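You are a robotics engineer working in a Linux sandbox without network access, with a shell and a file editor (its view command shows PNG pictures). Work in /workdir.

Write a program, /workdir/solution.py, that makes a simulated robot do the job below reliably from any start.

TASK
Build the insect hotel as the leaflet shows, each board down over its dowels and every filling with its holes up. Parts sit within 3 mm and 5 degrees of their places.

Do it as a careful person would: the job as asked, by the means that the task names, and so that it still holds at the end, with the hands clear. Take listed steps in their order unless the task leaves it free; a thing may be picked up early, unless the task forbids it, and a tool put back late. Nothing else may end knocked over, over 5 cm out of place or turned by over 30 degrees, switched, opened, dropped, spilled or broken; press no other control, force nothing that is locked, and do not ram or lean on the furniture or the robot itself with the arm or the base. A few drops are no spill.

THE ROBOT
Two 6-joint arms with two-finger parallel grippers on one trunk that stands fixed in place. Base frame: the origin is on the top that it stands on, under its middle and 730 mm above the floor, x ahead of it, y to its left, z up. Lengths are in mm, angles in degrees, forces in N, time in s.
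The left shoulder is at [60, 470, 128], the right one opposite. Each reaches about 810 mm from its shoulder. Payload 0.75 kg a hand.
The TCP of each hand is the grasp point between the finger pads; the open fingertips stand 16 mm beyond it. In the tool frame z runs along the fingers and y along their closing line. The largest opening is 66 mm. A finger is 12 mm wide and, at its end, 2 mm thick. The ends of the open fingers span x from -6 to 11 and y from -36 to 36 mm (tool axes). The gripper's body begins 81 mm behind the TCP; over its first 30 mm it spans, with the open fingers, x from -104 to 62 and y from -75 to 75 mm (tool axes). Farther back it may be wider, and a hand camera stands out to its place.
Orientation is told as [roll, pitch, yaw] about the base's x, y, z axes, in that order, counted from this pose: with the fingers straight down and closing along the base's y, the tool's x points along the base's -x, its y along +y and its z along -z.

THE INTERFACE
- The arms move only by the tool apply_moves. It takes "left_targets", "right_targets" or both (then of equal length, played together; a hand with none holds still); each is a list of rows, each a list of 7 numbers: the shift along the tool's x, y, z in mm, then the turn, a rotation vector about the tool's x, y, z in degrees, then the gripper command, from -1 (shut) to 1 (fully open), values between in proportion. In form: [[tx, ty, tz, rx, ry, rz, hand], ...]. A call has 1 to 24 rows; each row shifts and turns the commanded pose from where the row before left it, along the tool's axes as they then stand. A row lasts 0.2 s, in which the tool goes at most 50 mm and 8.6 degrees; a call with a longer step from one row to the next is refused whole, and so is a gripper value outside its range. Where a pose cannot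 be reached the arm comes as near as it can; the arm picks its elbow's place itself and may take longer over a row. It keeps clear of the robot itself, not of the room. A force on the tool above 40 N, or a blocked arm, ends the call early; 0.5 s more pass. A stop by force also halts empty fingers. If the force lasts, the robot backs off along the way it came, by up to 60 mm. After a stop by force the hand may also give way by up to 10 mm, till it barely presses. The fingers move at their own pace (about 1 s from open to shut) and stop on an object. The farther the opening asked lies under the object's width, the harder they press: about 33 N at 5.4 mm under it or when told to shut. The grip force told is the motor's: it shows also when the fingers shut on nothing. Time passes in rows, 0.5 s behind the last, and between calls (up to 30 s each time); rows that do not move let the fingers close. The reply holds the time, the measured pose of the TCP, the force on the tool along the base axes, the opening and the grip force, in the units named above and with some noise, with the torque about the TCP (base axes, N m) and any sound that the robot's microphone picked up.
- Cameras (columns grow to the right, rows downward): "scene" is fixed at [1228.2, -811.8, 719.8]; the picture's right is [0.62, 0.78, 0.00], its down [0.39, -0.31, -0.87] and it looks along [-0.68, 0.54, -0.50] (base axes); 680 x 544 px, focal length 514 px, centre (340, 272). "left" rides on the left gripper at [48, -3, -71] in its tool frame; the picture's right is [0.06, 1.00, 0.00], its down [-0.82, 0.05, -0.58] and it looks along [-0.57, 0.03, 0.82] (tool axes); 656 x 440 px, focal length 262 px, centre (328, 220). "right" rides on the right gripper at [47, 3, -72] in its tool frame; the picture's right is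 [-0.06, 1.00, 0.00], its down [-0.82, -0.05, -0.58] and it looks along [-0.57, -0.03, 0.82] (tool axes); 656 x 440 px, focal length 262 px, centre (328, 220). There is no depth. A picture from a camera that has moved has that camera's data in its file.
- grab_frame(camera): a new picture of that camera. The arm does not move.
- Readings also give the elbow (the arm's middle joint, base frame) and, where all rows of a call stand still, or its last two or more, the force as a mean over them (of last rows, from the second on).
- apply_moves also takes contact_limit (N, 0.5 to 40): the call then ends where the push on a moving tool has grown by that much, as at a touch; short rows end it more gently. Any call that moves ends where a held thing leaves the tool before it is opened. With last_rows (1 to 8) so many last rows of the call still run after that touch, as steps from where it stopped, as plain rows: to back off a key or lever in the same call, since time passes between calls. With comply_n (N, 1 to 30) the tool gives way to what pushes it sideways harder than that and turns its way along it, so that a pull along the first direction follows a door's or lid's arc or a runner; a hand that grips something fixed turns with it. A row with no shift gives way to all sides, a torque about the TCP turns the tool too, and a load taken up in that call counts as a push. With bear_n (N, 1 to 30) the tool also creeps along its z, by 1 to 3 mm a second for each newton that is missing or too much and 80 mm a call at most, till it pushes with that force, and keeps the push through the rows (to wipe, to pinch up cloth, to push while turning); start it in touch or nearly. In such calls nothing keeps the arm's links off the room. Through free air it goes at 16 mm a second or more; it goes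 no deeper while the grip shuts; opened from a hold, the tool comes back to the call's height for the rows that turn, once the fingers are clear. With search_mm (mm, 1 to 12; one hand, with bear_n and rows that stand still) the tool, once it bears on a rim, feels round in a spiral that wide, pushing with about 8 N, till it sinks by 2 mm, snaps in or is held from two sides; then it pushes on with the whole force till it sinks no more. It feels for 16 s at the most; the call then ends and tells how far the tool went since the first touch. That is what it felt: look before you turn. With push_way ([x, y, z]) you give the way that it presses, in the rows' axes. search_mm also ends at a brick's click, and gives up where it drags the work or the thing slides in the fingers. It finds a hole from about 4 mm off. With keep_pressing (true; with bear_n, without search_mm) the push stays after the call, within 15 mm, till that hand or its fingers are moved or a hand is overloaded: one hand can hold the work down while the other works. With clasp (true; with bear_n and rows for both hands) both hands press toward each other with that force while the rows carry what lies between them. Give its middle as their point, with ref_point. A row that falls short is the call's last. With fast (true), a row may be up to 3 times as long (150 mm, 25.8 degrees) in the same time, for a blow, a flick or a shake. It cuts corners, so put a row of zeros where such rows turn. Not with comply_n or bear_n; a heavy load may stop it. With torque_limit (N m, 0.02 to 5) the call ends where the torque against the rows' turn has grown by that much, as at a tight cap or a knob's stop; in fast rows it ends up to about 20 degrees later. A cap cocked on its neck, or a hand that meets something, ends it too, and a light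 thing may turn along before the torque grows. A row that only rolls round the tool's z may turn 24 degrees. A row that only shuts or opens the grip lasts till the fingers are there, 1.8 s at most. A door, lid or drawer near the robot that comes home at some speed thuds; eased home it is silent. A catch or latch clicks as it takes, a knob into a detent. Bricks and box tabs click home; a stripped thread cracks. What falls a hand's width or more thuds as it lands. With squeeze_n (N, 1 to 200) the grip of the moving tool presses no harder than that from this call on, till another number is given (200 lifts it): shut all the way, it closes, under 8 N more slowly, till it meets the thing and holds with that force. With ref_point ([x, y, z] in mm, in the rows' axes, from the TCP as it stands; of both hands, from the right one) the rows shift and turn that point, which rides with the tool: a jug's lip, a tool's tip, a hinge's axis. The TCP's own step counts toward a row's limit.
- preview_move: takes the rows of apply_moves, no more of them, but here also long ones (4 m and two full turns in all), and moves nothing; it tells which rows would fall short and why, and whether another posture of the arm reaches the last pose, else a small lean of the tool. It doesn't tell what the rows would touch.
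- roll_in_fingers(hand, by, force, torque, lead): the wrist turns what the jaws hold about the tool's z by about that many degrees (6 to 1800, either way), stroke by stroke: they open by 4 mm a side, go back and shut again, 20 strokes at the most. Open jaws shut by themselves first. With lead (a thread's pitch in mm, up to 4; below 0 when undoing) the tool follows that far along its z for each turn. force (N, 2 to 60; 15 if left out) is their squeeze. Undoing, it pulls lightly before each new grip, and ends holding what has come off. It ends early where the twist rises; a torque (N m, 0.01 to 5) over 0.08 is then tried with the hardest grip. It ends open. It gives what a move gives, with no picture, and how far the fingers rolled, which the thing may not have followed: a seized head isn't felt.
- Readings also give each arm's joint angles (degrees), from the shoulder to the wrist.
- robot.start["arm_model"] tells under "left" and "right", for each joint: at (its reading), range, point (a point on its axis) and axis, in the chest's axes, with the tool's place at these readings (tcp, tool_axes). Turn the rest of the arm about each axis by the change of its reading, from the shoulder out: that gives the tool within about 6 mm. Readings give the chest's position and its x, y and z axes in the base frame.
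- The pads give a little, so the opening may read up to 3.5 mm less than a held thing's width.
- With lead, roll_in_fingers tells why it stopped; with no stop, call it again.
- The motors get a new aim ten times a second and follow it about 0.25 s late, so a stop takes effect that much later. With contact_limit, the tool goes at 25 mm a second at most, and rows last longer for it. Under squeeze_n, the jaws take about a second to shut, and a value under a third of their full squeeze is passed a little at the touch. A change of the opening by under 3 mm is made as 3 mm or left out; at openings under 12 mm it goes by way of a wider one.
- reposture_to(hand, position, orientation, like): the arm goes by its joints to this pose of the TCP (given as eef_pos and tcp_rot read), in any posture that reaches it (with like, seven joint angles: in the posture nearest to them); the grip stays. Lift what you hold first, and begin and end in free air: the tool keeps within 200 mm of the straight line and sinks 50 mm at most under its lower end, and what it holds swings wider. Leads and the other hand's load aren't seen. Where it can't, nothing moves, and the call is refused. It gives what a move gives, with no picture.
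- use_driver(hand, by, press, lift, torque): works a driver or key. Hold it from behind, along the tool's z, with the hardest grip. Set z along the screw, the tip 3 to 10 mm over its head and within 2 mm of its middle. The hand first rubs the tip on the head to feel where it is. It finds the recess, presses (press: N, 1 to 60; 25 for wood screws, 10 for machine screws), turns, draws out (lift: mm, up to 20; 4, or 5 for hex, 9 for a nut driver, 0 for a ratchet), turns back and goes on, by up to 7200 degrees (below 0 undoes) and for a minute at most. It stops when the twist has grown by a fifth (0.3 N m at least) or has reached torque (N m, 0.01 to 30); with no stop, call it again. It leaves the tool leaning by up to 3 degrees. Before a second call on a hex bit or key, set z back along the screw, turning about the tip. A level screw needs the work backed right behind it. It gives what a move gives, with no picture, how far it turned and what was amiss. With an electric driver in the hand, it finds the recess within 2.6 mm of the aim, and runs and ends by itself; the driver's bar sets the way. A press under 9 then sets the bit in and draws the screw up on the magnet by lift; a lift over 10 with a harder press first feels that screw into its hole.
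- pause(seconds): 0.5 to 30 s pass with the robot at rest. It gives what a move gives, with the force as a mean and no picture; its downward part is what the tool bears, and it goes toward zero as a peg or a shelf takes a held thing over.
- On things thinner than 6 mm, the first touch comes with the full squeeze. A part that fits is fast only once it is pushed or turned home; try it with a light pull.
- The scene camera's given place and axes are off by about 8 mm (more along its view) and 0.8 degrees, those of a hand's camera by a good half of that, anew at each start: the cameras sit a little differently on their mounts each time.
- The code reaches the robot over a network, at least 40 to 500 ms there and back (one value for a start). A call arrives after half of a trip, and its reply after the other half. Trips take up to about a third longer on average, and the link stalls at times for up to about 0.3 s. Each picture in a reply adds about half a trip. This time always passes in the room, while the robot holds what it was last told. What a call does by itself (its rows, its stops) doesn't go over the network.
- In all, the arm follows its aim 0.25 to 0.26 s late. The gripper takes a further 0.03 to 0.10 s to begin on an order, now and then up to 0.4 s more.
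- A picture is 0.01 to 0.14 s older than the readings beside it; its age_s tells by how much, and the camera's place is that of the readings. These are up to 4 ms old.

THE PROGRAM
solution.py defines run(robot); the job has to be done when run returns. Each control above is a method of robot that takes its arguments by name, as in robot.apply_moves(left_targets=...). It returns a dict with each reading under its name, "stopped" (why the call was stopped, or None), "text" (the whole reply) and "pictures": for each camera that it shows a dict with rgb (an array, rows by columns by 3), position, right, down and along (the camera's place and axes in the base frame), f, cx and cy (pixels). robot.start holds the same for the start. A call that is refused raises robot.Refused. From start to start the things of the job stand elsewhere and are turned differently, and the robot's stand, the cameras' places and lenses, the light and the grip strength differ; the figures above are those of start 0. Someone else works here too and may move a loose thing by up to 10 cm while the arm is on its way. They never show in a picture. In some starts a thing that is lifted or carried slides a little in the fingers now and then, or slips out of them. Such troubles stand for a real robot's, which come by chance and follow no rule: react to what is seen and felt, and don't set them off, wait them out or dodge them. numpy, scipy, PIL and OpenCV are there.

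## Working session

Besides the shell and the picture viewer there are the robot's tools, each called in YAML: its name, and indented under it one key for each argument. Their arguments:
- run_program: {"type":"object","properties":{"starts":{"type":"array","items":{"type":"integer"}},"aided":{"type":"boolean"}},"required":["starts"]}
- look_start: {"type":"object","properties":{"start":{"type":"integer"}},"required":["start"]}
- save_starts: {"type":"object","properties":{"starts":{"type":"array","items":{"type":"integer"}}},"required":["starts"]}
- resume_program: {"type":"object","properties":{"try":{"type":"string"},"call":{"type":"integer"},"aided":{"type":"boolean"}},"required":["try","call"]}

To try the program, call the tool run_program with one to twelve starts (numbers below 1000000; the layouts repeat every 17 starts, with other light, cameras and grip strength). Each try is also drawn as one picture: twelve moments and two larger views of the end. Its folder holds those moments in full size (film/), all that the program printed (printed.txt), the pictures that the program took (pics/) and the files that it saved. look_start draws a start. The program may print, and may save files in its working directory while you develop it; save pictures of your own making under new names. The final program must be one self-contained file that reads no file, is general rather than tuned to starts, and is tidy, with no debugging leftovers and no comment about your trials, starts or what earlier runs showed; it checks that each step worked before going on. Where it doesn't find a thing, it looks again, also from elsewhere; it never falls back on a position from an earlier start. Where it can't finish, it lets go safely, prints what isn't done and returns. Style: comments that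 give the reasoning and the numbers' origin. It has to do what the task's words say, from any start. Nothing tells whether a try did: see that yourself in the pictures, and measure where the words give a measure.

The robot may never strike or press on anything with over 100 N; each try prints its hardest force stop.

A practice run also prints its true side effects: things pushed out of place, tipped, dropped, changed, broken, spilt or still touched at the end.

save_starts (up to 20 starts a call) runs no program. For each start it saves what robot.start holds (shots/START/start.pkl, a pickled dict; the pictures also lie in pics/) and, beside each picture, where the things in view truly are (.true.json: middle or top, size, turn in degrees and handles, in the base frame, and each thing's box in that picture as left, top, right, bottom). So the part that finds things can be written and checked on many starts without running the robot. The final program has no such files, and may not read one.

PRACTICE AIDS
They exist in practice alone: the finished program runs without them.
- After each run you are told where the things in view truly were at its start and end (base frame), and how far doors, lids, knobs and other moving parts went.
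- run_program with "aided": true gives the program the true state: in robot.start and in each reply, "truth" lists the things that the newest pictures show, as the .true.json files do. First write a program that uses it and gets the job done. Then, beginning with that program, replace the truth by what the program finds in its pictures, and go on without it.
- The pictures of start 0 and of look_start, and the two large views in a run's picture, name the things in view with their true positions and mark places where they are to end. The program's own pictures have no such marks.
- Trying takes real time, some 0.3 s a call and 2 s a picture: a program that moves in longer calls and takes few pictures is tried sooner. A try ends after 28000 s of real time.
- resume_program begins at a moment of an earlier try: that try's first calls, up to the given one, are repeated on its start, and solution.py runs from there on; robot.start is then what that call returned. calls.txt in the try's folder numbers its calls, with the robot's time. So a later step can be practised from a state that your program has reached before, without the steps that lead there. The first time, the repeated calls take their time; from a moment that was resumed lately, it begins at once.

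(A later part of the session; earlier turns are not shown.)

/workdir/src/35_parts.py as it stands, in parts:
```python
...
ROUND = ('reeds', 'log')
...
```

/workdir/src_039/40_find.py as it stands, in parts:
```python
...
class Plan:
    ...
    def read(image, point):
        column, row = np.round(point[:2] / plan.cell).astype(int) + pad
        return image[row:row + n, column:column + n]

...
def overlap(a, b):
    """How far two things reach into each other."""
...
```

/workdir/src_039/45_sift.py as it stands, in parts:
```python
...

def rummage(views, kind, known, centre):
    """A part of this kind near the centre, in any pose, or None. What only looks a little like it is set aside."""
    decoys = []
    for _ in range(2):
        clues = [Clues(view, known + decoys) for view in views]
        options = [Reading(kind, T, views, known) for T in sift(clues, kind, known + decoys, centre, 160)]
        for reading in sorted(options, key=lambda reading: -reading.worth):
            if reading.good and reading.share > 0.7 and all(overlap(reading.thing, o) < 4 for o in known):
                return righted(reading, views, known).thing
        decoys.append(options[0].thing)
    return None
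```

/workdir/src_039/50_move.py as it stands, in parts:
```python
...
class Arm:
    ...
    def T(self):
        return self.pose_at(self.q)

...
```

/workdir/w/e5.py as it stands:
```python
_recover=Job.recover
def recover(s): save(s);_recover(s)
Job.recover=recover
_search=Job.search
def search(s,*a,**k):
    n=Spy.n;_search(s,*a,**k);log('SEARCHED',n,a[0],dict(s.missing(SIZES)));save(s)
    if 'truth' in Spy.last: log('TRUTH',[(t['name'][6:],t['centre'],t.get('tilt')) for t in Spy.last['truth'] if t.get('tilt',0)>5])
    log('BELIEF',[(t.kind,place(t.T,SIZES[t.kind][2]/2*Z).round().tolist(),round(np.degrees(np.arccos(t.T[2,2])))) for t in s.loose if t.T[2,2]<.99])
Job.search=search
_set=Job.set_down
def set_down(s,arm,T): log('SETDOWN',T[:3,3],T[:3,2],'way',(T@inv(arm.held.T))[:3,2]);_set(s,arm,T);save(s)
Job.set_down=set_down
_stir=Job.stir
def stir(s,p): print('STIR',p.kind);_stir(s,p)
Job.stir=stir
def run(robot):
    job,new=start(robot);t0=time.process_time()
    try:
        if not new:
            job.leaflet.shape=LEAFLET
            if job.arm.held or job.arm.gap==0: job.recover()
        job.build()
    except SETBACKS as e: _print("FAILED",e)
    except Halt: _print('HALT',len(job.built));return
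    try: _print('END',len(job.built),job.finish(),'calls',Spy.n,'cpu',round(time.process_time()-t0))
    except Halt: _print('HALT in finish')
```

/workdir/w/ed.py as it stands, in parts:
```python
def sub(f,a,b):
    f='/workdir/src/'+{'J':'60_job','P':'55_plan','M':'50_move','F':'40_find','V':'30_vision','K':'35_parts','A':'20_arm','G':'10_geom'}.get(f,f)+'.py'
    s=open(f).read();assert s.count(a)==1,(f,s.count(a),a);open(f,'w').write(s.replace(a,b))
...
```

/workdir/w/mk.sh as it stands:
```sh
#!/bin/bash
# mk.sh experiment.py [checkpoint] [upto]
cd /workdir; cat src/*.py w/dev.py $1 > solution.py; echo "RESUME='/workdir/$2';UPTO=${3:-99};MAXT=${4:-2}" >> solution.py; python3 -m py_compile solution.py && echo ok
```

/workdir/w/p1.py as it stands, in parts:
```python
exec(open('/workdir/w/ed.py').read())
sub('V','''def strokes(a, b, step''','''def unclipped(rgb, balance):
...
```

```bash
cd /workdir; grep -E "TAKE|SET|SEARCH|BELIEF|>>|DROPPED|STEP|TEXT" runs/039_start224/log.txt | cut -c1-210 | head -70
```

```text
[0 0s] STEP prepare 0
[35 75s] STEP explore 0
[43 91s] SEARCHED 35 [ 510.5 -345.5    0. ] {'block': 2, 'brick': 2, 'reeds': 4, 'log': 1}
[43 91s] BELIEF []
[52 115s] SEARCHED 43 [500.5 189.5   0. ] {}
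[52 115s] BELIEF [('reeds', [681.0, 244.0, 15.0], 96), ('reeds', [360.0, 352.0, 14.0], 87)]
[52 115s] STEP bring_hotel 0
[71 161s] STEP advance 0
[71 161s] TAKE side [ 397.9 -421.4    7.9] [-0. -0.  1.] grip 228 [-32.4   0.   40. ] way [ 0.   0.3 -0.9] skew 0 fam 12
[86 191s] DROPPED side [ 464.1 -186.7  108.9]
[86 191s] >> Setback with 0 parts built in: dropped
[111 250s] SEARCHED 99 [ 464.1 -186.7  108.9] {}
[111 250s] BELIEF [('reeds', [681.0, 244.0, 15.0], 96), ('reeds', [360.0, 352.0, 14.0], 87), ('side', [529.0, -237.0, 11.0], 80)]
[111 250s] TAKE side [ 566.8 -427.6    9.6] [-0.  0.  1.] grip 477 [34. -0. 40.] way [-0.  -0.4 -0.9] skew 0 fam 15
[141 324s] STEP bring_hotel 1
[141 324s] STEP advance 1
[141 324s] >> STIR side
[171 400s] SEARCHED 159 [ 530.3 -210.7    6.9] {}
[171 400s] BELIEF [('reeds', [681.0, 244.0, 15.0], 96), ('reeds', [360.0, 352.0, 14.0], 87), ('side', [489.0, -252.0, 15.0], 89)]
[171 400s] TAKE side [ 488.4 -279.    14.9] [0. 1. 0.] grip 497 [45.2 -2.8 27.5] way [ 0.2  0.  -1. ] skew 0 fam -1
[179 434s] SETDOWN [ 274.2 -369.4   65.7] [0.9 0.3 0. ] way [-0.3  0.9 -0.2]
[193 459s] TAKE side [ 274.2 -369.4   65.1] [0.9 0.3 0. ] grip 483 [37.4 -0.  40. ] way [-0.8 -0.3 -0.6] skew 0 fam 21
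[403 783s] >> Setback with 1 parts built in: the side does not go in
[404 784s] SETDOWN [685. -95.   0.] [0. 0. 1.] way [ 0.7  0.  -0.7]
[418 805s] TAKE side [685.  -95.   -0.1] [0. 0. 1.] grip 488 [43. -0. 46.] way [ 0.6 -0.  -0.8] skew 0 fam 26
[420 812s] >> Setback with 1 parts built in: the side has its holes elsewhere
[423 818s] TAKE side [687.5 -94.6  55.4] [ 0. -0. -1.] grip 31 [22.  0.  9.] way [ 0.8  0.  -0.6] skew 5 fam -1
[427 828s] >> Setback with 1 parts built in: the side needs another grip
[430 835s] TAKE side [698.9 -93.8  54.9] [-0. -0. -1.] grip 39 [-10.2   0.    7. ] way [ 0.9 -0.  -0.5] skew -5 fam -1
[439 856s] SETDOWN [ 299.8 -422.9   65.7] [-0.2 -1.   0. ] way [-0.1 -0.5 -0.9]
[440 858s] TEXT stopped in row 6 (right hand): the held thing left the tool; the commanded pose is now the measured one ['heard: thud, thud, thud', 'stopped in row 6 (right hand): the held thing left the tool; 
[440 858s] >> Setback with 1 parts built in: the right arm stopped: stopped in row 6 (right hand): the held thing left the tool; the commanded pose is now the measured one
[464 944s] SEARCHED 444 [ 660.1 -134.6  246. ] {'side': 1}
[464 944s] BELIEF [('reeds', [681.0, 244.0, 15.0], 96), ('reeds', [360.0, 352.0, 14.0], 87)]
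[486 1079s] SEARCHED 464 [ 510.5 -345.5    0. ] {'side': 1}
[486 1079s] BELIEF [('reeds', [681.0, 244.0, 15.0], 96), ('reeds', [360.0, 352.0, 14.0], 87)]
[509 1233s] SEARCHED 486 [500.5 189.5   0. ] {'side': 1}
[509 1233s] BELIEF [('reeds', [672.0, 245.0, 13.0], 84), ('reeds', [352.0, 353.0, 14.0], 90)]
[532 1368s] SEARCHED 509 [ 453.5 -119.8   -0.2] {'side': 1}
[532 1368s] BELIEF [('reeds', [672.0, 245.0, 13.0], 84), ('reeds', [352.0, 353.0, 14.0], 90)]
[544 1425s] SEARCHED 532 [ 730.5 -345.5    0. ] {}
[544 1425s] BELIEF [('reeds', [672.0, 245.0, 13.0], 84), ('reeds', [352.0, 353.0, 14.0], 90), ('side', [684.0, -332.0, 15.0], 44)]
[544 1425s] TAKE side [ 703.2 -331.7   -4.9] [-0.7 -0.   0.7] grip 469 [41.7 -0.  40. ] way [ 0.7 -0.2 -0.7] skew 15 fam 7
[553 1464s] >> Setback with 1 parts built in: the side does not show where it was
[556 1470s] TAKE side [ 702.1 -336.1   -4.6] [-0.7  0.1  0.7] grip 470 [35.7 -0.  46. ] way [ 0.7 -0.3 -0.7] skew 21 fam 8
[559 1480s] >> Setback with 1 parts built in: the side needs another grip
[563 1490s] TAKE side [ 704.6 -333.2  -10.2] [-0.6  0.2  0.7] grip 218 [-35.7   0.   46. ] way [ 0.6 -0.2 -0.7] skew -15 fam 2
[572 1510s] >> Setback with 1 parts built in: the fingers missed the side
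[589 1547s] SEARCHED 577 [ 702.4 -322.8   -5.8] {}
[589 1547s] BELIEF [('reeds', [672.0, 245.0, 13.0], 84), ('reeds', [352.0, 353.0, 14.0], 90), ('side', [681.0, -461.0, 25.0], 35)]
[589 1547s] TAKE side [ 696.7 -463.4    2.4] [-0.6  0.1  0.8] grip 235 [-45.7   0.   40. ] way [ 0.5  0.4 -0.7] skew 0 fam 19
[593 1570s] >> Setback with 1 parts built in: the side needs another grip
[596 1577s] TAKE side [ 710.3 -448.2  -15.9] [-0.6  0.   0.8] grip 243 [-40.7   0.   40. ] way [ 0.4  0.7 -0.6] skew -10 fam 27
[601 1590s] >> Setback with 1 parts built in: the side needs another grip
[604 1597s] TAKE side [ 710.  -447.4  -18.4] [-0.5 -0.   0.9] grip 232 [-44.   0.  40.] way [ 0.4  0.4 -0.8] skew -5 fam 16
[614 1620s] >> Setback with 1 parts built in: the fingers missed the side
[619 1629s] TAKE side [ 702.5 -450.1   -6.2] [-0.4 -0.   0.9] grip 241 [-49.   0.  40.] way [ 0.3  0.6 -0.7] skew 0 fam 25
[627 1648s] >> Setback with 1 parts built in: the fingers missed the side
[632 1657s] TAKE side [ 687.8 -483.7   18.6] [-0.5  0.1  0.8] grip 219 [-31.7   0.   40. ] way [ 0.5  0.  -0.8] skew 0 fam 3
[643 1681s] >> Setback with 1 parts built in: the fingers missed the side
[648 1690s] TAKE side [ 685.8 -481.1   16.9] [-0.6  0.1  0.8] grip 227 [-35.7   0.   46. ] way [ 0.6  0.1 -0.8] skew 0 fam 11
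[654 1706s] >> Setback with 1 parts built in: the side does not show where it was
[669 1742s] SEARCHED 657 [ 685.8 -481.1   16.9] {}
[669 1742s] BELIEF [('reeds', [672.0, 245.0, 13.0], 84), ('reeds', [352.0, 353.0, 14.0], 90), ('side', [687.0, -558.0, 14.0], 38)]
[669 1742s] TAKE side [ 703.5 -558.2   -7.7] [-0.6 -0.   0.8] grip 223 [-41.7   0.   40. ] way [ 0.6  0.2 -0.8] skew 0 fam 7
[671 1763s] >> Setback with 1 parts built in: the side needs another grip
[674 1770s] TAKE side [ 715.9 -560.   -24. ] [-0.6 -0.   0.8] grip 467 [35.7 -0.  46. ] way [ 0.6 -0.  -0.8] skew 10 fam 5
[685 1796s] >> Setback with 1 parts built in: the fingers missed the side
[690 1807s] TAKE side [ 712.1 -561.9  -26.5] [-0.5 -0.   0.9] grip 470 [35.7 -0.  46. ] way [ 0.5 -0.1 -0.9] skew 15 fam 8
[693 1818s] >> Setback with 1 parts built in: the side needs another grip
```

```bash
cd /workdir; cat src/40_find.py
```

```text
# ---------------------------------------------------------------------------------------------
# Finding things anywhere: the pictures are laid flat at the height of a thing's top, where that
# top has its true outline and the same place in all of them.
# ---------------------------------------------------------------------------------------------

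class Plan:
    """A square patch of the bench as a grid; columns run along x and rows along y."""

    def __init__(self, centre, span, cell):
        self.cell, self.corner = cell, np.array(centre[:2], float) - span
        steps = np.arange(0, 2 * span, cell)
        self.xy = np.dstack(np.meshgrid(steps, steps)) + self.corner

    def tints(self, view, z):
        uv, depth = view.project(np.dstack([self.xy, np.full(self.xy.shape[:2], z)]))
        return tint(sample(view.rgb, uv)) - np.float32(view.balance), view.shows(uv, depth)

    def cells(self, xy):
        return (np.asarray(xy)[..., :2] - self.corner) / self.cell


def colour_cast(views, hotel=None):
    """The commonest colour right round the back board, or else in front of the robot, is the bench's."""
    plan = Plan((450, 0), 350, 4) if hotel is None else Plan(place(hotel.T, MIDDLE), 180, 2)
    points = np.pad(plan.xy, ((0, 0), (0, 0), (0, 1))).reshape(-1, 3)
    bare = True if hotel is None else abs(depth_in([hotel], points + Z, 80) + 45).reshape(plan.xy.shape[:2]) < 25
    laid = [plan.tints(view, 0) for view in views]
    tints = np.concatenate([tints[seen & bare] + view.balance for view, (tints, seen) in zip(views, laid)])
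    mode = PAINT['bench']
    # Where red is cut off, only the brightness tells anything.
    sound = np.where(tints[:, 0] + tints[:, 2] / 0.3 < np.log(252), 1, 0.02)
    for width in [0.12] * 4 + [0.04] * 8:
        weights = np.exp(-0.5 * (norm(tints[:, :2] - mode[:2], axis=1) / width)**2) + 1e-12
        mode = np.r_[np.average(tints[:, :2], 0, weights * sound), np.average(tints[:, 2], 0, weights)]
    return mode - PAINT['bench']


def evidence(plan, views, stance, ground):
    """Maps of how surely each cell has the colour of this top, and an edge of it facing each of 16 ways."""
    paint, z, inside, edges, count = stance.tint, ground + stance.height, 0, 0, 0.5
    # A flat top is lit better than what lies beside it; the other tops are darker than the bench.
    light = 20 if stance.kind not in ROUND or paint[2] > PAINT['bench'][2] else -10
    ways = circle(1, 16).astype(np.float32)
    for view in views:
        tints, seen = plan.tints(view, z)
        seen = cv2.erode(seen.astype(np.uint8), np.ones((3, 3))).astype(np.float32)
        distance = unlike(cv2.GaussianBlur(tints, (0, 0), 0.7), paint)
        field = cv2.GaussianBlur(light * tints[..., 2] - np.minimum(distance, 4), (0, 0), 0.8)
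        slope = np.dstack([cv2.Sobel(field, cv2.CV_32F, *d) for d in ((1, 0), (0, 1))]) / -8
        size = norm(slope, axis=2, keepdims=True) + 1e-6
        edges = edges + seen[..., None] * np.minimum(size / 0.3, 1) * np.maximum(slope @ ways.T / size, 0)**6
        inside = inside + seen * np.exp(-0.5 * (distance / 1.5)**2)
        count = count + seen
    return inside / count, np.moveaxis(edges / count[..., None], 2, 0).copy()


def spot(plan, maps, stance, most):
    """The best matches of a stance's outline in the maps: (score, x, y, yaw)."""
    pad = int(norm(stance.outline, axis=1).max() / plan.cell) + 2
    inside, edges = np.pad(maps[0], pad), np.pad(maps[1], ((0, 0), (pad, pad), (pad, pad)))
    n = len(plan.xy)

    def read(image, point):
        column, row = np.round(point[:2] / plan.cell).astype(int) + pad
        return image[row:row + n, column:column + n]

    corners = np.c_[stance.outline, np.zeros(len(stance.outline))]
    sides = list(zip(corners, np.roll(corners, -1, 0)))
    best, best_yaw = np.zeros((n, n)), np.zeros((n, n))
    for yaw in np.arange(0, stance.period, 100 / pad):
        R, rim, fill = rot('z', yaw), 0, 0
        for a, b in sides:
            # All sides weigh alike, so that a board's short ends tell its length.
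            marks = strokes(R @ a, R @ b, max(norm(b - a) / 6, 5))
            facing = edges[round((bearing(marks[0][1]) - 90) / 22.5) % 16]
            rim = rim + sum(read(facing, p) for p, _ in marks) / len(marks)
            fill = fill + read(inside, R @ (0.35 * a + 0.35 * b)) + read(inside, R @ (0.45 * a + 0.1 * b))
        score = rim * fill / (2 * len(sides)**2)
        best_yaw[score > best] = yaw
        best = np.maximum(best, score)
    peaks = np.argwhere((best == cv2.dilate(best, np.ones((7, 7)))) & (best > 0.04))
    found = [(best[r, c], *plan.xy[r, c], best_yaw[r, c]) for r, c in peaks]
    return sorted(found, reverse=True)[:most]


def stamped(plan, votes, outline, yaws):
    """The poses, best first, at which an outline has the most votes inside and the fewest around it."""
    outline = np.pad(outline, ((0, 0), (0, 1)))
    middle, found = outline.mean(0), []
    half = int(norm(outline - middle, axis=1).max() / plan.cell) + 5
    for yaw in yaws:
        R, stamp = rot('z', yaw), np.zeros((2 * half + 1,) * 2, np.uint8)
        cv2.fillPoly(stamp, [(((outline - middle) @ R.T)[:, :2] / plan.cell + half).round().astype(np.int32)], 1)
        score = cv2.filter2D(votes, -1, 2.0 * stamp - cv2.dilate(stamp, np.ones((9, 9))), borderType=cv2.BORDER_CONSTANT)
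        row, column = np.unravel_index(score.argmax(), score.shape)
        found.append((score.max(), flat(*plan.xy[row, column] - (R @ middle)[:2], yaw)))
    peaks = [f for i, f in enumerate(found) if f[0] >= max(found[i - 1][0], found[(i + 1) % len(found)][0])]
    return [T for _, T in sorted(peaks, key=lambda f: -f[0])]


def find_base(view, centre):
    """The back board in a single picture whose camera may be some degrees off."""
    plan = Plan(centre, 330, 5)
    tints, seen = plan.tints(view, THICK)
    # Seen at a slant its gloss makes it paler, but it stays redder and darker than the bench.
    brown = (unlike(tints, PAINT['bench'] + [0.17, 0.03, 0]) < 1.5) & (tints[..., 2] < PAINT['bench'][2] - 0.04)
    fits = [Fit(Thing(BARE, T), [view], [], (30, 30, 30, 4, 4, 8), (14, 10, 6, 4, 2.5, 2))
            for T in stamped(plan, np.where(seen, 2.0 * brown - 1, -0.2), BASE_OUTLINE, range(0, 360, 6))[:5]]
    return max(fits, key=lambda fit: fit.share * min(fit.count, 300))


def mat_votes(plan, views):
    """For each cell, from -1 where it shows the bench to 1 where it shows a blue-grey mat."""
    blue = bench = 0
    for view in views:
        tints, seen = plan.tints(view, MAT)
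        blue = blue + (seen & (unlike(tints, 'mat') < 2.2) & (tints[..., 2] < PAINT['bench'][2]))
        bench = bench + (seen & (unlike(tints, 'bench') < 1.5))
    return (2 * blue - bench) / np.maximum(2 * blue + bench, 1)


def spot_mats(views, centre):
    """Roughly where the two mats lie, from the robot's right to its left."""
    plan = Plan(centre, 560, 5)
    share = np.maximum(mat_votes(plan, views), 0)
    for view in views:
        # The boards hide much of their mat, so the green of the roof boards counts for it too.
        tints, seen = plan.tints(view, 40)
        share += 3 / len(views) * (seen & (unlike(tints, 'green') < 2.2))
    share = cv2.GaussianBlur(share, (0, 0), 20)
    share[norm(plan.xy - centre[:2], axis=2) > 450] = 0
    places = []
    for _ in range(2):
        places.append(np.r_[plan.xy[np.unravel_index(share.argmax(), share.shape)], 0])
        share[norm(plan.xy - places[-1][:2], axis=2) < 350] = -1
    return sorted(places, key=lambda p: p[1])


def find_mat(views, centre, outline):
    plan = Plan(centre, 300, 4)
    mat = Thing(Shape([prism(outline, 0, MAT, 'mat', step=8)]),
                stamped(plan, mat_votes(plan, views), outline, range(0, 180, 3))[0], 'mat')
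    fit = Fit(mat, views, [], (6, 6, 0.1, 0.01, 0.01, 3), (10, 6, 4))
    mat.T = fit.T
    return mat if fit.share > 0.15 else None


def fit_fingers(picture, mount, gap):
    """How the camera truly sits on the tool, from the outline of the fingers."""
    high = pose(1000 * Z)
    view, fingers = View(picture, high @ mount), Thing(finger_edges(gap), high)
    points, _, across, change = view.marks(fingers, [])
    light = cv2.GaussianBlur(tint(view.rgb)[..., 2], (0, 0), 2.5)
    slope = np.dstack([cv2.Sobel(light, cv2.CV_32F, *d) for d in ((1, 0), (0, 1))])
    sideways = np.arange(-10, 10.1, 0.8)
    shifts = np.stack(np.meshgrid(sideways, sideways, np.arange(-20, 21, 2)), -1).reshape(-1, 3) @ mount[:3, :3].T
    uv = view.project(place(high, points) + shifts[:, None])[0]
    score = np.clip((sample(slope, uv) * across).sum(2) * np.sign(change[:, 2]), -0.15, 0.15).mean(1)
    fingers.T = shifted(high, shifts[score.argmax()])
    fit = Fit(fingers, [view], [], (5, 5, 5, 0.4, 0.4, 0.4), (6, 4, 2.5), prior=high)
    fit.T = inv(view.T) @ fit.T
    return fit


def whitener(info, shift, angle):
    """Scales a twist to units of its error, given a fit's information and what the model leaves out."""
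    covariance = inv(info + 1e-4 * np.eye(6)) + np.diag(np.repeat([shift, angle], 3)**2)
    return inv(np.linalg.cholesky(covariance))


def calibrate(arms, sightings, hotel):
    """Sets the arms' joint offsets and camera mounts so that all sightings of the hotel agree.

    A sighting is (arm, joint readings, the hotel's pose in the camera's frame, information).
    Returns the hotel's pose.
    """
    scales = [whitener(info, 0.5, 0.12) for *_, info in sightings]
    finger_scales = [whitener(arm.fingers.info, 0.1, 0.02) for arm in arms]

    def unpack(x):
        for arm, part in zip(arms, x[3:].reshape(-1, 12)):
            arm.offsets, arm.mount = part[:6], nudged(MOUNT[arm.side], part[6:])
        return flat(*x[:3])

    def misfits(x):
        T = unpack(x)
        rows = [scale @ offset(seen, inv(arm.pose_at(q) @ arm.mount) @ T)
                for (arm, q, seen, _), scale in zip(sightings, scales)]
        rows += [scale @ offset(arm.fingers.T, inv(arm.mount)) for arm, scale in zip(arms, finger_scales)]
        # The readings are some degrees off, the mounts some millimetres and tenths of a degree.
        return np.r_[np.ravel(rows), (x[3:].reshape(-1, 12) / ([2] * 6 + [2.6, 2.6, 5] + [0.35] * 3)).ravel()]

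    x = np.r_[hotel[:2, 3], bearing(hotel[:, 0]),
              np.ravel([np.r_[arm.offsets, offset(MOUNT[arm.side], arm.mount)] for arm in arms])]
    best = least_squares(misfits, x, loss='soft_l1', f_scale=2, max_nfev=25).x
    if abs(best[3:].reshape(-1, 12)[:, :6]).max() > 12:
        unpack(x)
        raise Trouble('the views of the back board do not agree')
    return unpack(best)


def overlap(a, b):
    """How far two things reach into each other."""
    def core(thing):
        solid = thing.shape.solids[0]
        return place(thing.T, np.concatenate([solid.centre + k * (solid.edges[::3, 0] - solid.centre) for k in (0.5, 1)]))
    if norm(a.T[:2, 3] - b.T[:2, 3]) > a.shape.extent + b.shape.extent:
        return -100.0
    return max(depth_in([a], core(b)).max(), depth_in([b], core(a)).max())


def leeway(T, shift, lean, yaw):
    """How far a thing at rest may be off, told in its own axes, whichever way up it is."""
    return np.r_[abs(T[:3, :3].T)**2 @ (shift, shift, 0.75 * shift), abs(T[:3, :3].T)**2 @ (lean, lean, yaw)]


def hole_worth(thing, views, others):
    """How well a part's holes show where they should. From afar they are easily missed, so one outweighs three."""
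    dark = np.concatenate([view.holes(thing, others) for view in views])
    return 13 * dark.sum() - 3 * len(dark)


class Reading:
    """One explanation of what stands at a place, judged in each picture by its edges, its holes and its colour."""

    def __init__(self, kind, T, views, others):
        self.thing = thing = Thing(SHAPES[kind], T, kind)
        lean, doubt = (1.5, 0) if kind in BOARDS else (5, 0.4)
        thing.T = Fit(thing, views, others, leeway(T, 4, lean, 4), (5, 3, 2), doubt=doubt).T
        # The cameras' places are a little off, each in its own way.
        fits = [Fit(thing, [view], others, (1, 1, 1, 0.3, 0.3, 0.3), (3, 2), doubt=doubt) for view in views]
        found = np.concatenate([fit.found for fit in fits])
        self.count = sum(fit.count for fit in fits)
        self.share = len(found) / max(self.count, 1)
        # A filling's colour is within one unit of its paint; a board takes on too much of its neighbours' to tell.
        if kind not in BOARDS:
            mismatch = np.median(np.concatenate([view.colouring(thing, others) for view in views] + [[2]]))
            self.share -= 0.25 * max(mismatch - 0.6, 0)
        self.holes = hole_worth(thing, views, others)
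        self.worth = (2 * self.share - 1) * self.count + self.holes
        # Boards of a colour differ in nothing but their length, so both ends have to show.
        whole = all((found[:, 0] * end > 0.45 * SIZES[kind][0]).sum() > 3 for end in (1, -1)) or kind not in BOARDS
        self.foot = place(thing.T, thing.shape.solids[0].points)[:, 2].min()
        self.good = self.share > 0.62 and self.count > 40 and whole and self.foot > -11


def righted(reading, views, others):
    """The same reading turned over, if the holes then tell clearly better."""
    thing = reading.thing
    if reading.share < 0.35 or not len(thing.shape.holes):
        return reading
    options = [Reading(thing.kind, thing.T @ flip, views, others) for flip in flips(thing.kind) if reading.holes < 60]
    options = [option for option in options if option.holes > reading.holes + 4 and option.share > reading.share - 0.2]
    return max(options, key=lambda option: option.worth + option.holes, default=reading)


def readings(stance, T, views, others):
    """The best explanation by a stance: any way round, and if need be leaning, as on a mat's edge."""
    options = [Reading(stance.kind, T @ stance.rests[0], views, others)]
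    if stance.upright and stance.kind not in BOARDS and 0.3 < options[0].share < 0.85:
        options += [Reading(stance.kind, twisted(T, np.r_[0, 0, 0, T[:3, :2] @ way], place(T, stance.height * Z)), views, others)
                    for way in circle(14, 4)]
    return righted(max(options, key=lambda reading: reading.worth), views, others)


def survey(views, wanted, known, centre, span, stances=STANCES):
    """Finds up to wanted[kind] parts of each kind that are not among the known things."""
    plan, maps, guesses = Plan(centre, span, 2), {}, []
    mats = [thing for thing in known if thing.kind == 'mat']
    solid = [thing for thing in known if thing.kind != 'mat']
    for stance in stances:
        for ground in (0, MAT) if wanted.get(stance.kind) else ():
            key = tuple(stance.tint), ground + stance.height
            if key not in maps:
                maps[key] = evidence(plan, views, stance, ground)
            for score, x, y, yaw in spot(plan, maps[key], stance, 24):
                on_mat = depth_in(mats, [(x, y, MAT / 2)])[0] > 0 or depth_in(mats, place(
                    flat(x, y, yaw), np.c_[stance.outline, [MAT / 2] * len(stance.outline)])).mean() > 0
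                if not mats or on_mat == (ground > 0):
                    T = flat(x, y, yaw, ground)
                    guesses.append((score, stance, T, Thing(SHAPES[stance.kind], T @ stance.rests[0])))
    guesses = [g for g in sorted(guesses, key=lambda g: -g[0]) if all(overlap(g[3], thing) < 6 for thing in solid)]
    found, patience = [], 30
    while guesses and patience:
        # The best guess competes with those that would take its place.
        first = guesses[0]
        rivals = [g for g in guesses if g[0] > 0.5 * first[0] and overlap(g[3], first[3]) > 4][:5]
        guesses = [g for g in guesses[1:] if all(g is not rival for rival in rivals)]
        options = [readings(stance, T, views, found + known) for _, stance, T, _ in rivals]
        options = [r for r in options if r.good and r.foot < MAT + 10 and all(overlap(r.thing, o) < 2.5 for o in found + solid)]
        if options:
            # Where the pictures leave it open, a part is taken to stand upright.
            reading = max(options, key=lambda r: r.worth + 0.15 * r.count * r.thing.T[2, 2])
            found.append(reading.thing)
            guesses = [g for g in guesses if overlap(g[3], reading.thing) < 4]
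        patience -= not options
        if all(sum(thing.kind == kind for thing in found) >= n for kind, n in wanted.items()):
            break
    return found


def find_leaflet(views, guess, span, swing):
    """The pose, so near to a guess, at which the leaflet's outline has white inside and wood outside; and its score."""
    rims = []
    for way, depth in ((LEAN, 300), (-X, 190)):
        rims += [(y * Y + h * way, way * np.sign(1 - 2 * bool(h))) for y in np.linspace(-190, 190, 8) for h in (0, depth)]
        rims += [(y * Y + h * way, -np.sign(y) * Y) for y in (-210, 210) for h in np.arange(20, depth, 45)]
    points, inward = np.swapaxes(rims, 0, 1)
    maps = []
    for view in views:
        white = (unlike(view.tints, 'card') < 2.2) & (view.tints[..., 2] > PAINT['bench'][2] - 0.15)
        maps.append([cv2.GaussianBlur(np.float32(mask), (0, 0), 1.2) for mask in (white, unlike(view.tints, 'bench') < 1.5)])
    T = guess
    for reach, cell, angle, step, gap in ((span, 12, swing, 3, 15), (15, 3, 3, 1, 6 + span / 50)):
        spots, found = np.pad(Plan(T[:2, 3], reach, cell).xy.reshape(-1, 1, 2), ((0, 0), (0, 0), (0, 1))), []
        for yaw in bearing(T[:, 0]) + np.arange(-angle, angle + 0.1, step):
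            # Where the pictures tell nothing, the guess holds.
            score = -(norm(spots[:, 0] - guess[:3, 3], axis=1) + 3 * abs(wrap(yaw - bearing(guess[:, 0])))) * 5 / span
            for view, (white, wood) in zip(views, maps):
                inner, depth = view.project(spots + place(flat(0, 0, yaw), points + gap * inward))
                outer, _ = view.project(spots + place(flat(0, 0, yaw), points - gap * inward))
                votes = sample(white, inner) * sample(wood, outer) - 0.5 * sample(wood, inner)
                score = score + (votes * view.shows(inner, depth)).sum(1)
            found.append((score.max(), flat(*spots[score.argmax(), 0, :2], yaw)))
        score, T = max(found, key=lambda f: f[0])
    return T, score


def scan(thing, views, others, spread, wide, doubt):
    """The best few of many poses around a thing's own, each drawn to the edges next to it.

    To be quick, the marks are taken to move in proportion to the twist.
    """
    reach, rows = 40, []
    for view in views:
        points, uv, across, change = view.marks(thing, others, doubt > 0)
        if len(points):
            rows.append((Fit.misses(thing.T, view, points, uv, across)[1], *view.edges(uv, across, change, reach, doubt)))
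    if not rows:
        return []
    slopes, places, score = map(np.concatenate, zip(*rows))
    marks, random, pull = np.arange(len(slopes)), np.random.default_rng(0), np.diag(0.6**2 / np.square(spread))
    twists = random.normal(size=(200, 6)) * np.geomspace(0.5, wide, 200)[:, None] * spread
    for radius in (8, 8, 4, 4, 2, 2, 1):
        near = np.arange(-2 * radius, 2 * radius + 1)
        windows = np.lib.stride_tricks.sliding_window_view(np.pad(score, ((0, 0), (2 * radius,) * 2)), len(near), 1)
        windows = windows * np.exp(-0.125 * (near / radius)**2)
        moves = twists @ slopes.T
        at = np.clip(2 * (moves + reach), 0, 4 * reach).round().astype(int)
        found = credit(windows.max(2)[marks, at])
        miss = places[marks, np.clip(at + near[windows.argmax(2)[marks, at]], 0, 4 * reach)] - moves
        weights = found / (1 + (2 * miss / radius)**2)
        info = np.einsum('kn,nij->kij', weights, slopes[:, :, None] * slopes[:, None], optimize=True) + pull
        twists += np.linalg.solve(info, ((weights * miss) @ slopes - twists @ pull)[..., None])[..., 0]
    worth, best = weights.sum(1) - surprise(twists, spread), []
    while len(best) < 2 and np.isfinite(worth.max()):
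        best.append(twists[worth.argmax()])
        worth[abs((twists - best[-1]) @ slopes.T).max(1) < 4] = -np.inf
    return [nudged(thing.T, twist) for twist in best]


def surprise(twists, spread):
    """How many marks it takes to believe that a thing has moved so."""
    return 1.5 * np.log(1 + np.square(twists / np.array(spread)).sum(-1))


def refit(thing, views, others, spread, wide=3, doubt=0.0):
    """Fits a thing near to where it is expected, without being caught by the first edges that it meets."""
    others = [o for o in others if o is not thing]
    fits = [Fit(Thing(thing.shape, T), views, others, spread, (4, 2.5, 2), doubt=doubt)
            for T in [thing.T, *scan(thing, views, others, spread, wide, doubt)]]
    return max(fits, key=lambda fit: fit.worth - surprise(offset(thing.T, fit.T), spread))


def hunt(thing, view, others):
    """Fits a large thing that may have been pushed some way across the bench."""
    others = [o for o in others if o is not thing]
    tints = cv2.GaussianBlur(tint(view.rgb), (0, 0), 2)
    shifts = np.pad(Plan((0, 0), 130, 5).xy.reshape(-1, 1, 2), ((0, 0), (0, 0), (0, 1)))
    found = []
    for yaw in range(-60, 61, 4):
        T = twisted(thing.T, np.r_[0, 0, 0, 0, 0, yaw], place(thing.T, thing.shape.solids[0].centre))
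        points, _, across, change = (part[::3] for part in view.marks(Thing(thing.shape, T), []))
        uv, depth = view.project(place(T, points) + shifts)
        if len(points):
            step = ((sample(tints, uv + 3 * across) - sample(tints, uv - 3 * across)) * unit(change)).sum(2)
            score = (np.clip(step, -0.15, 0.15) * view.shows(uv, depth)).sum(1)
            found.append((score.max(), shifted(T, shifts[score.argmax(), 0])))
    guesses = [thing.T] + [T for _, T in sorted(found, key=lambda f: -f[0])[:4]]
    fits = [Fit(Thing(thing.shape, T), [view], others, (8, 8, 3, 0.7, 0.7, 4), (10, 6, 3, 2)) for T in guesses]
    return max(fits, key=lambda fit: fit.share * min(fit.count, 150))
```

```bash
cd /workdir; grep -n -A16 "^def depth_in" src/30_vision.py; cat > /tmp/e.py <<'EOF'
exec(open('/workdir/w/ed.py').read())
sub('45_sift',"""def rummage(""","""def at_rest(thing, known):
    \"\"\"A part reaches into nothing, and it lies level unless it leans on something.\"\"\"
    up = abs(thing.T[2, :3])
    level = up.max() > 0.97 or thing.kind in ROUND and up[2] < 0.25
    nearest = max(overlap(thing, other) for other in known)
    return nearest < 4 and (level or nearest > -12)


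def rummage(""")
sub('45_sift',"""all(overlap(reading.thing, o) < 4 for o in known):""","""at_rest(reading.thing, known):""")
EOF
python3 /tmp/e.py; grep -n "at_rest" src/*.py
```

```text
98:def depth_in(things, points, reach=30):
99-    """How deep each point lies in the things; negative outside them, and told only within reach."""
100-    deepest = np.full(len(points), -float(reach))
101-    for thing in things:
102-        local = place(inv(thing.T), points)
103-        for solid in thing.shape.solids:
104-            near = norm(local - solid.centre, axis=1) < solid.radius + reach
105-            if near.any():
106-                depth = -(local[near] @ solid.planes[:, :3].T + solid.planes[:, 3]).max(1)
107-                deepest[near] = np.maximum(deepest[near], depth)
108-    return deepest
109-
110-
111-def sample(image, uv):
112-    if not len(uv):
113-        return np.zeros(uv.shape[:-1] + image.shape[2:])
114-    grid = uv.astype(np.float32).reshape(len(uv), -1, 2)
src/45_sift.py:110:def at_rest(thing, known):
src/45_sift.py:125:            if reading.good and reading.share > 0.7 and at_rest(reading.thing, known):
src/55_plan.py:117:        at_rest = np.full((len(rests), len(grips.T)), np.inf)
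src/55_plan.py:118:        for costs, rest in zip(at_rest, rests):
src/55_plan.py:121:        at_rest += jitter(len(at_rest))[:, None]
src/55_plan.py:125:            self.onward.append(at_rest + (at_rest + self.onward[-1].min(0, initial=np.inf)).min(1)[:, None])
```

```bash
cd /workdir; sed -i 's/def at_rest(thing, known)/def could_rest(thing, known)/; s/and at_rest(reading.thing, known)/and could_rest(reading.thing, known)/' src/45_sift.py; bash w/mk.sh w/e5.py none 99 12; df -h /workdir | tail -1
```

```text
ok
/dev/vda        252G   12G   70G  15% /
```

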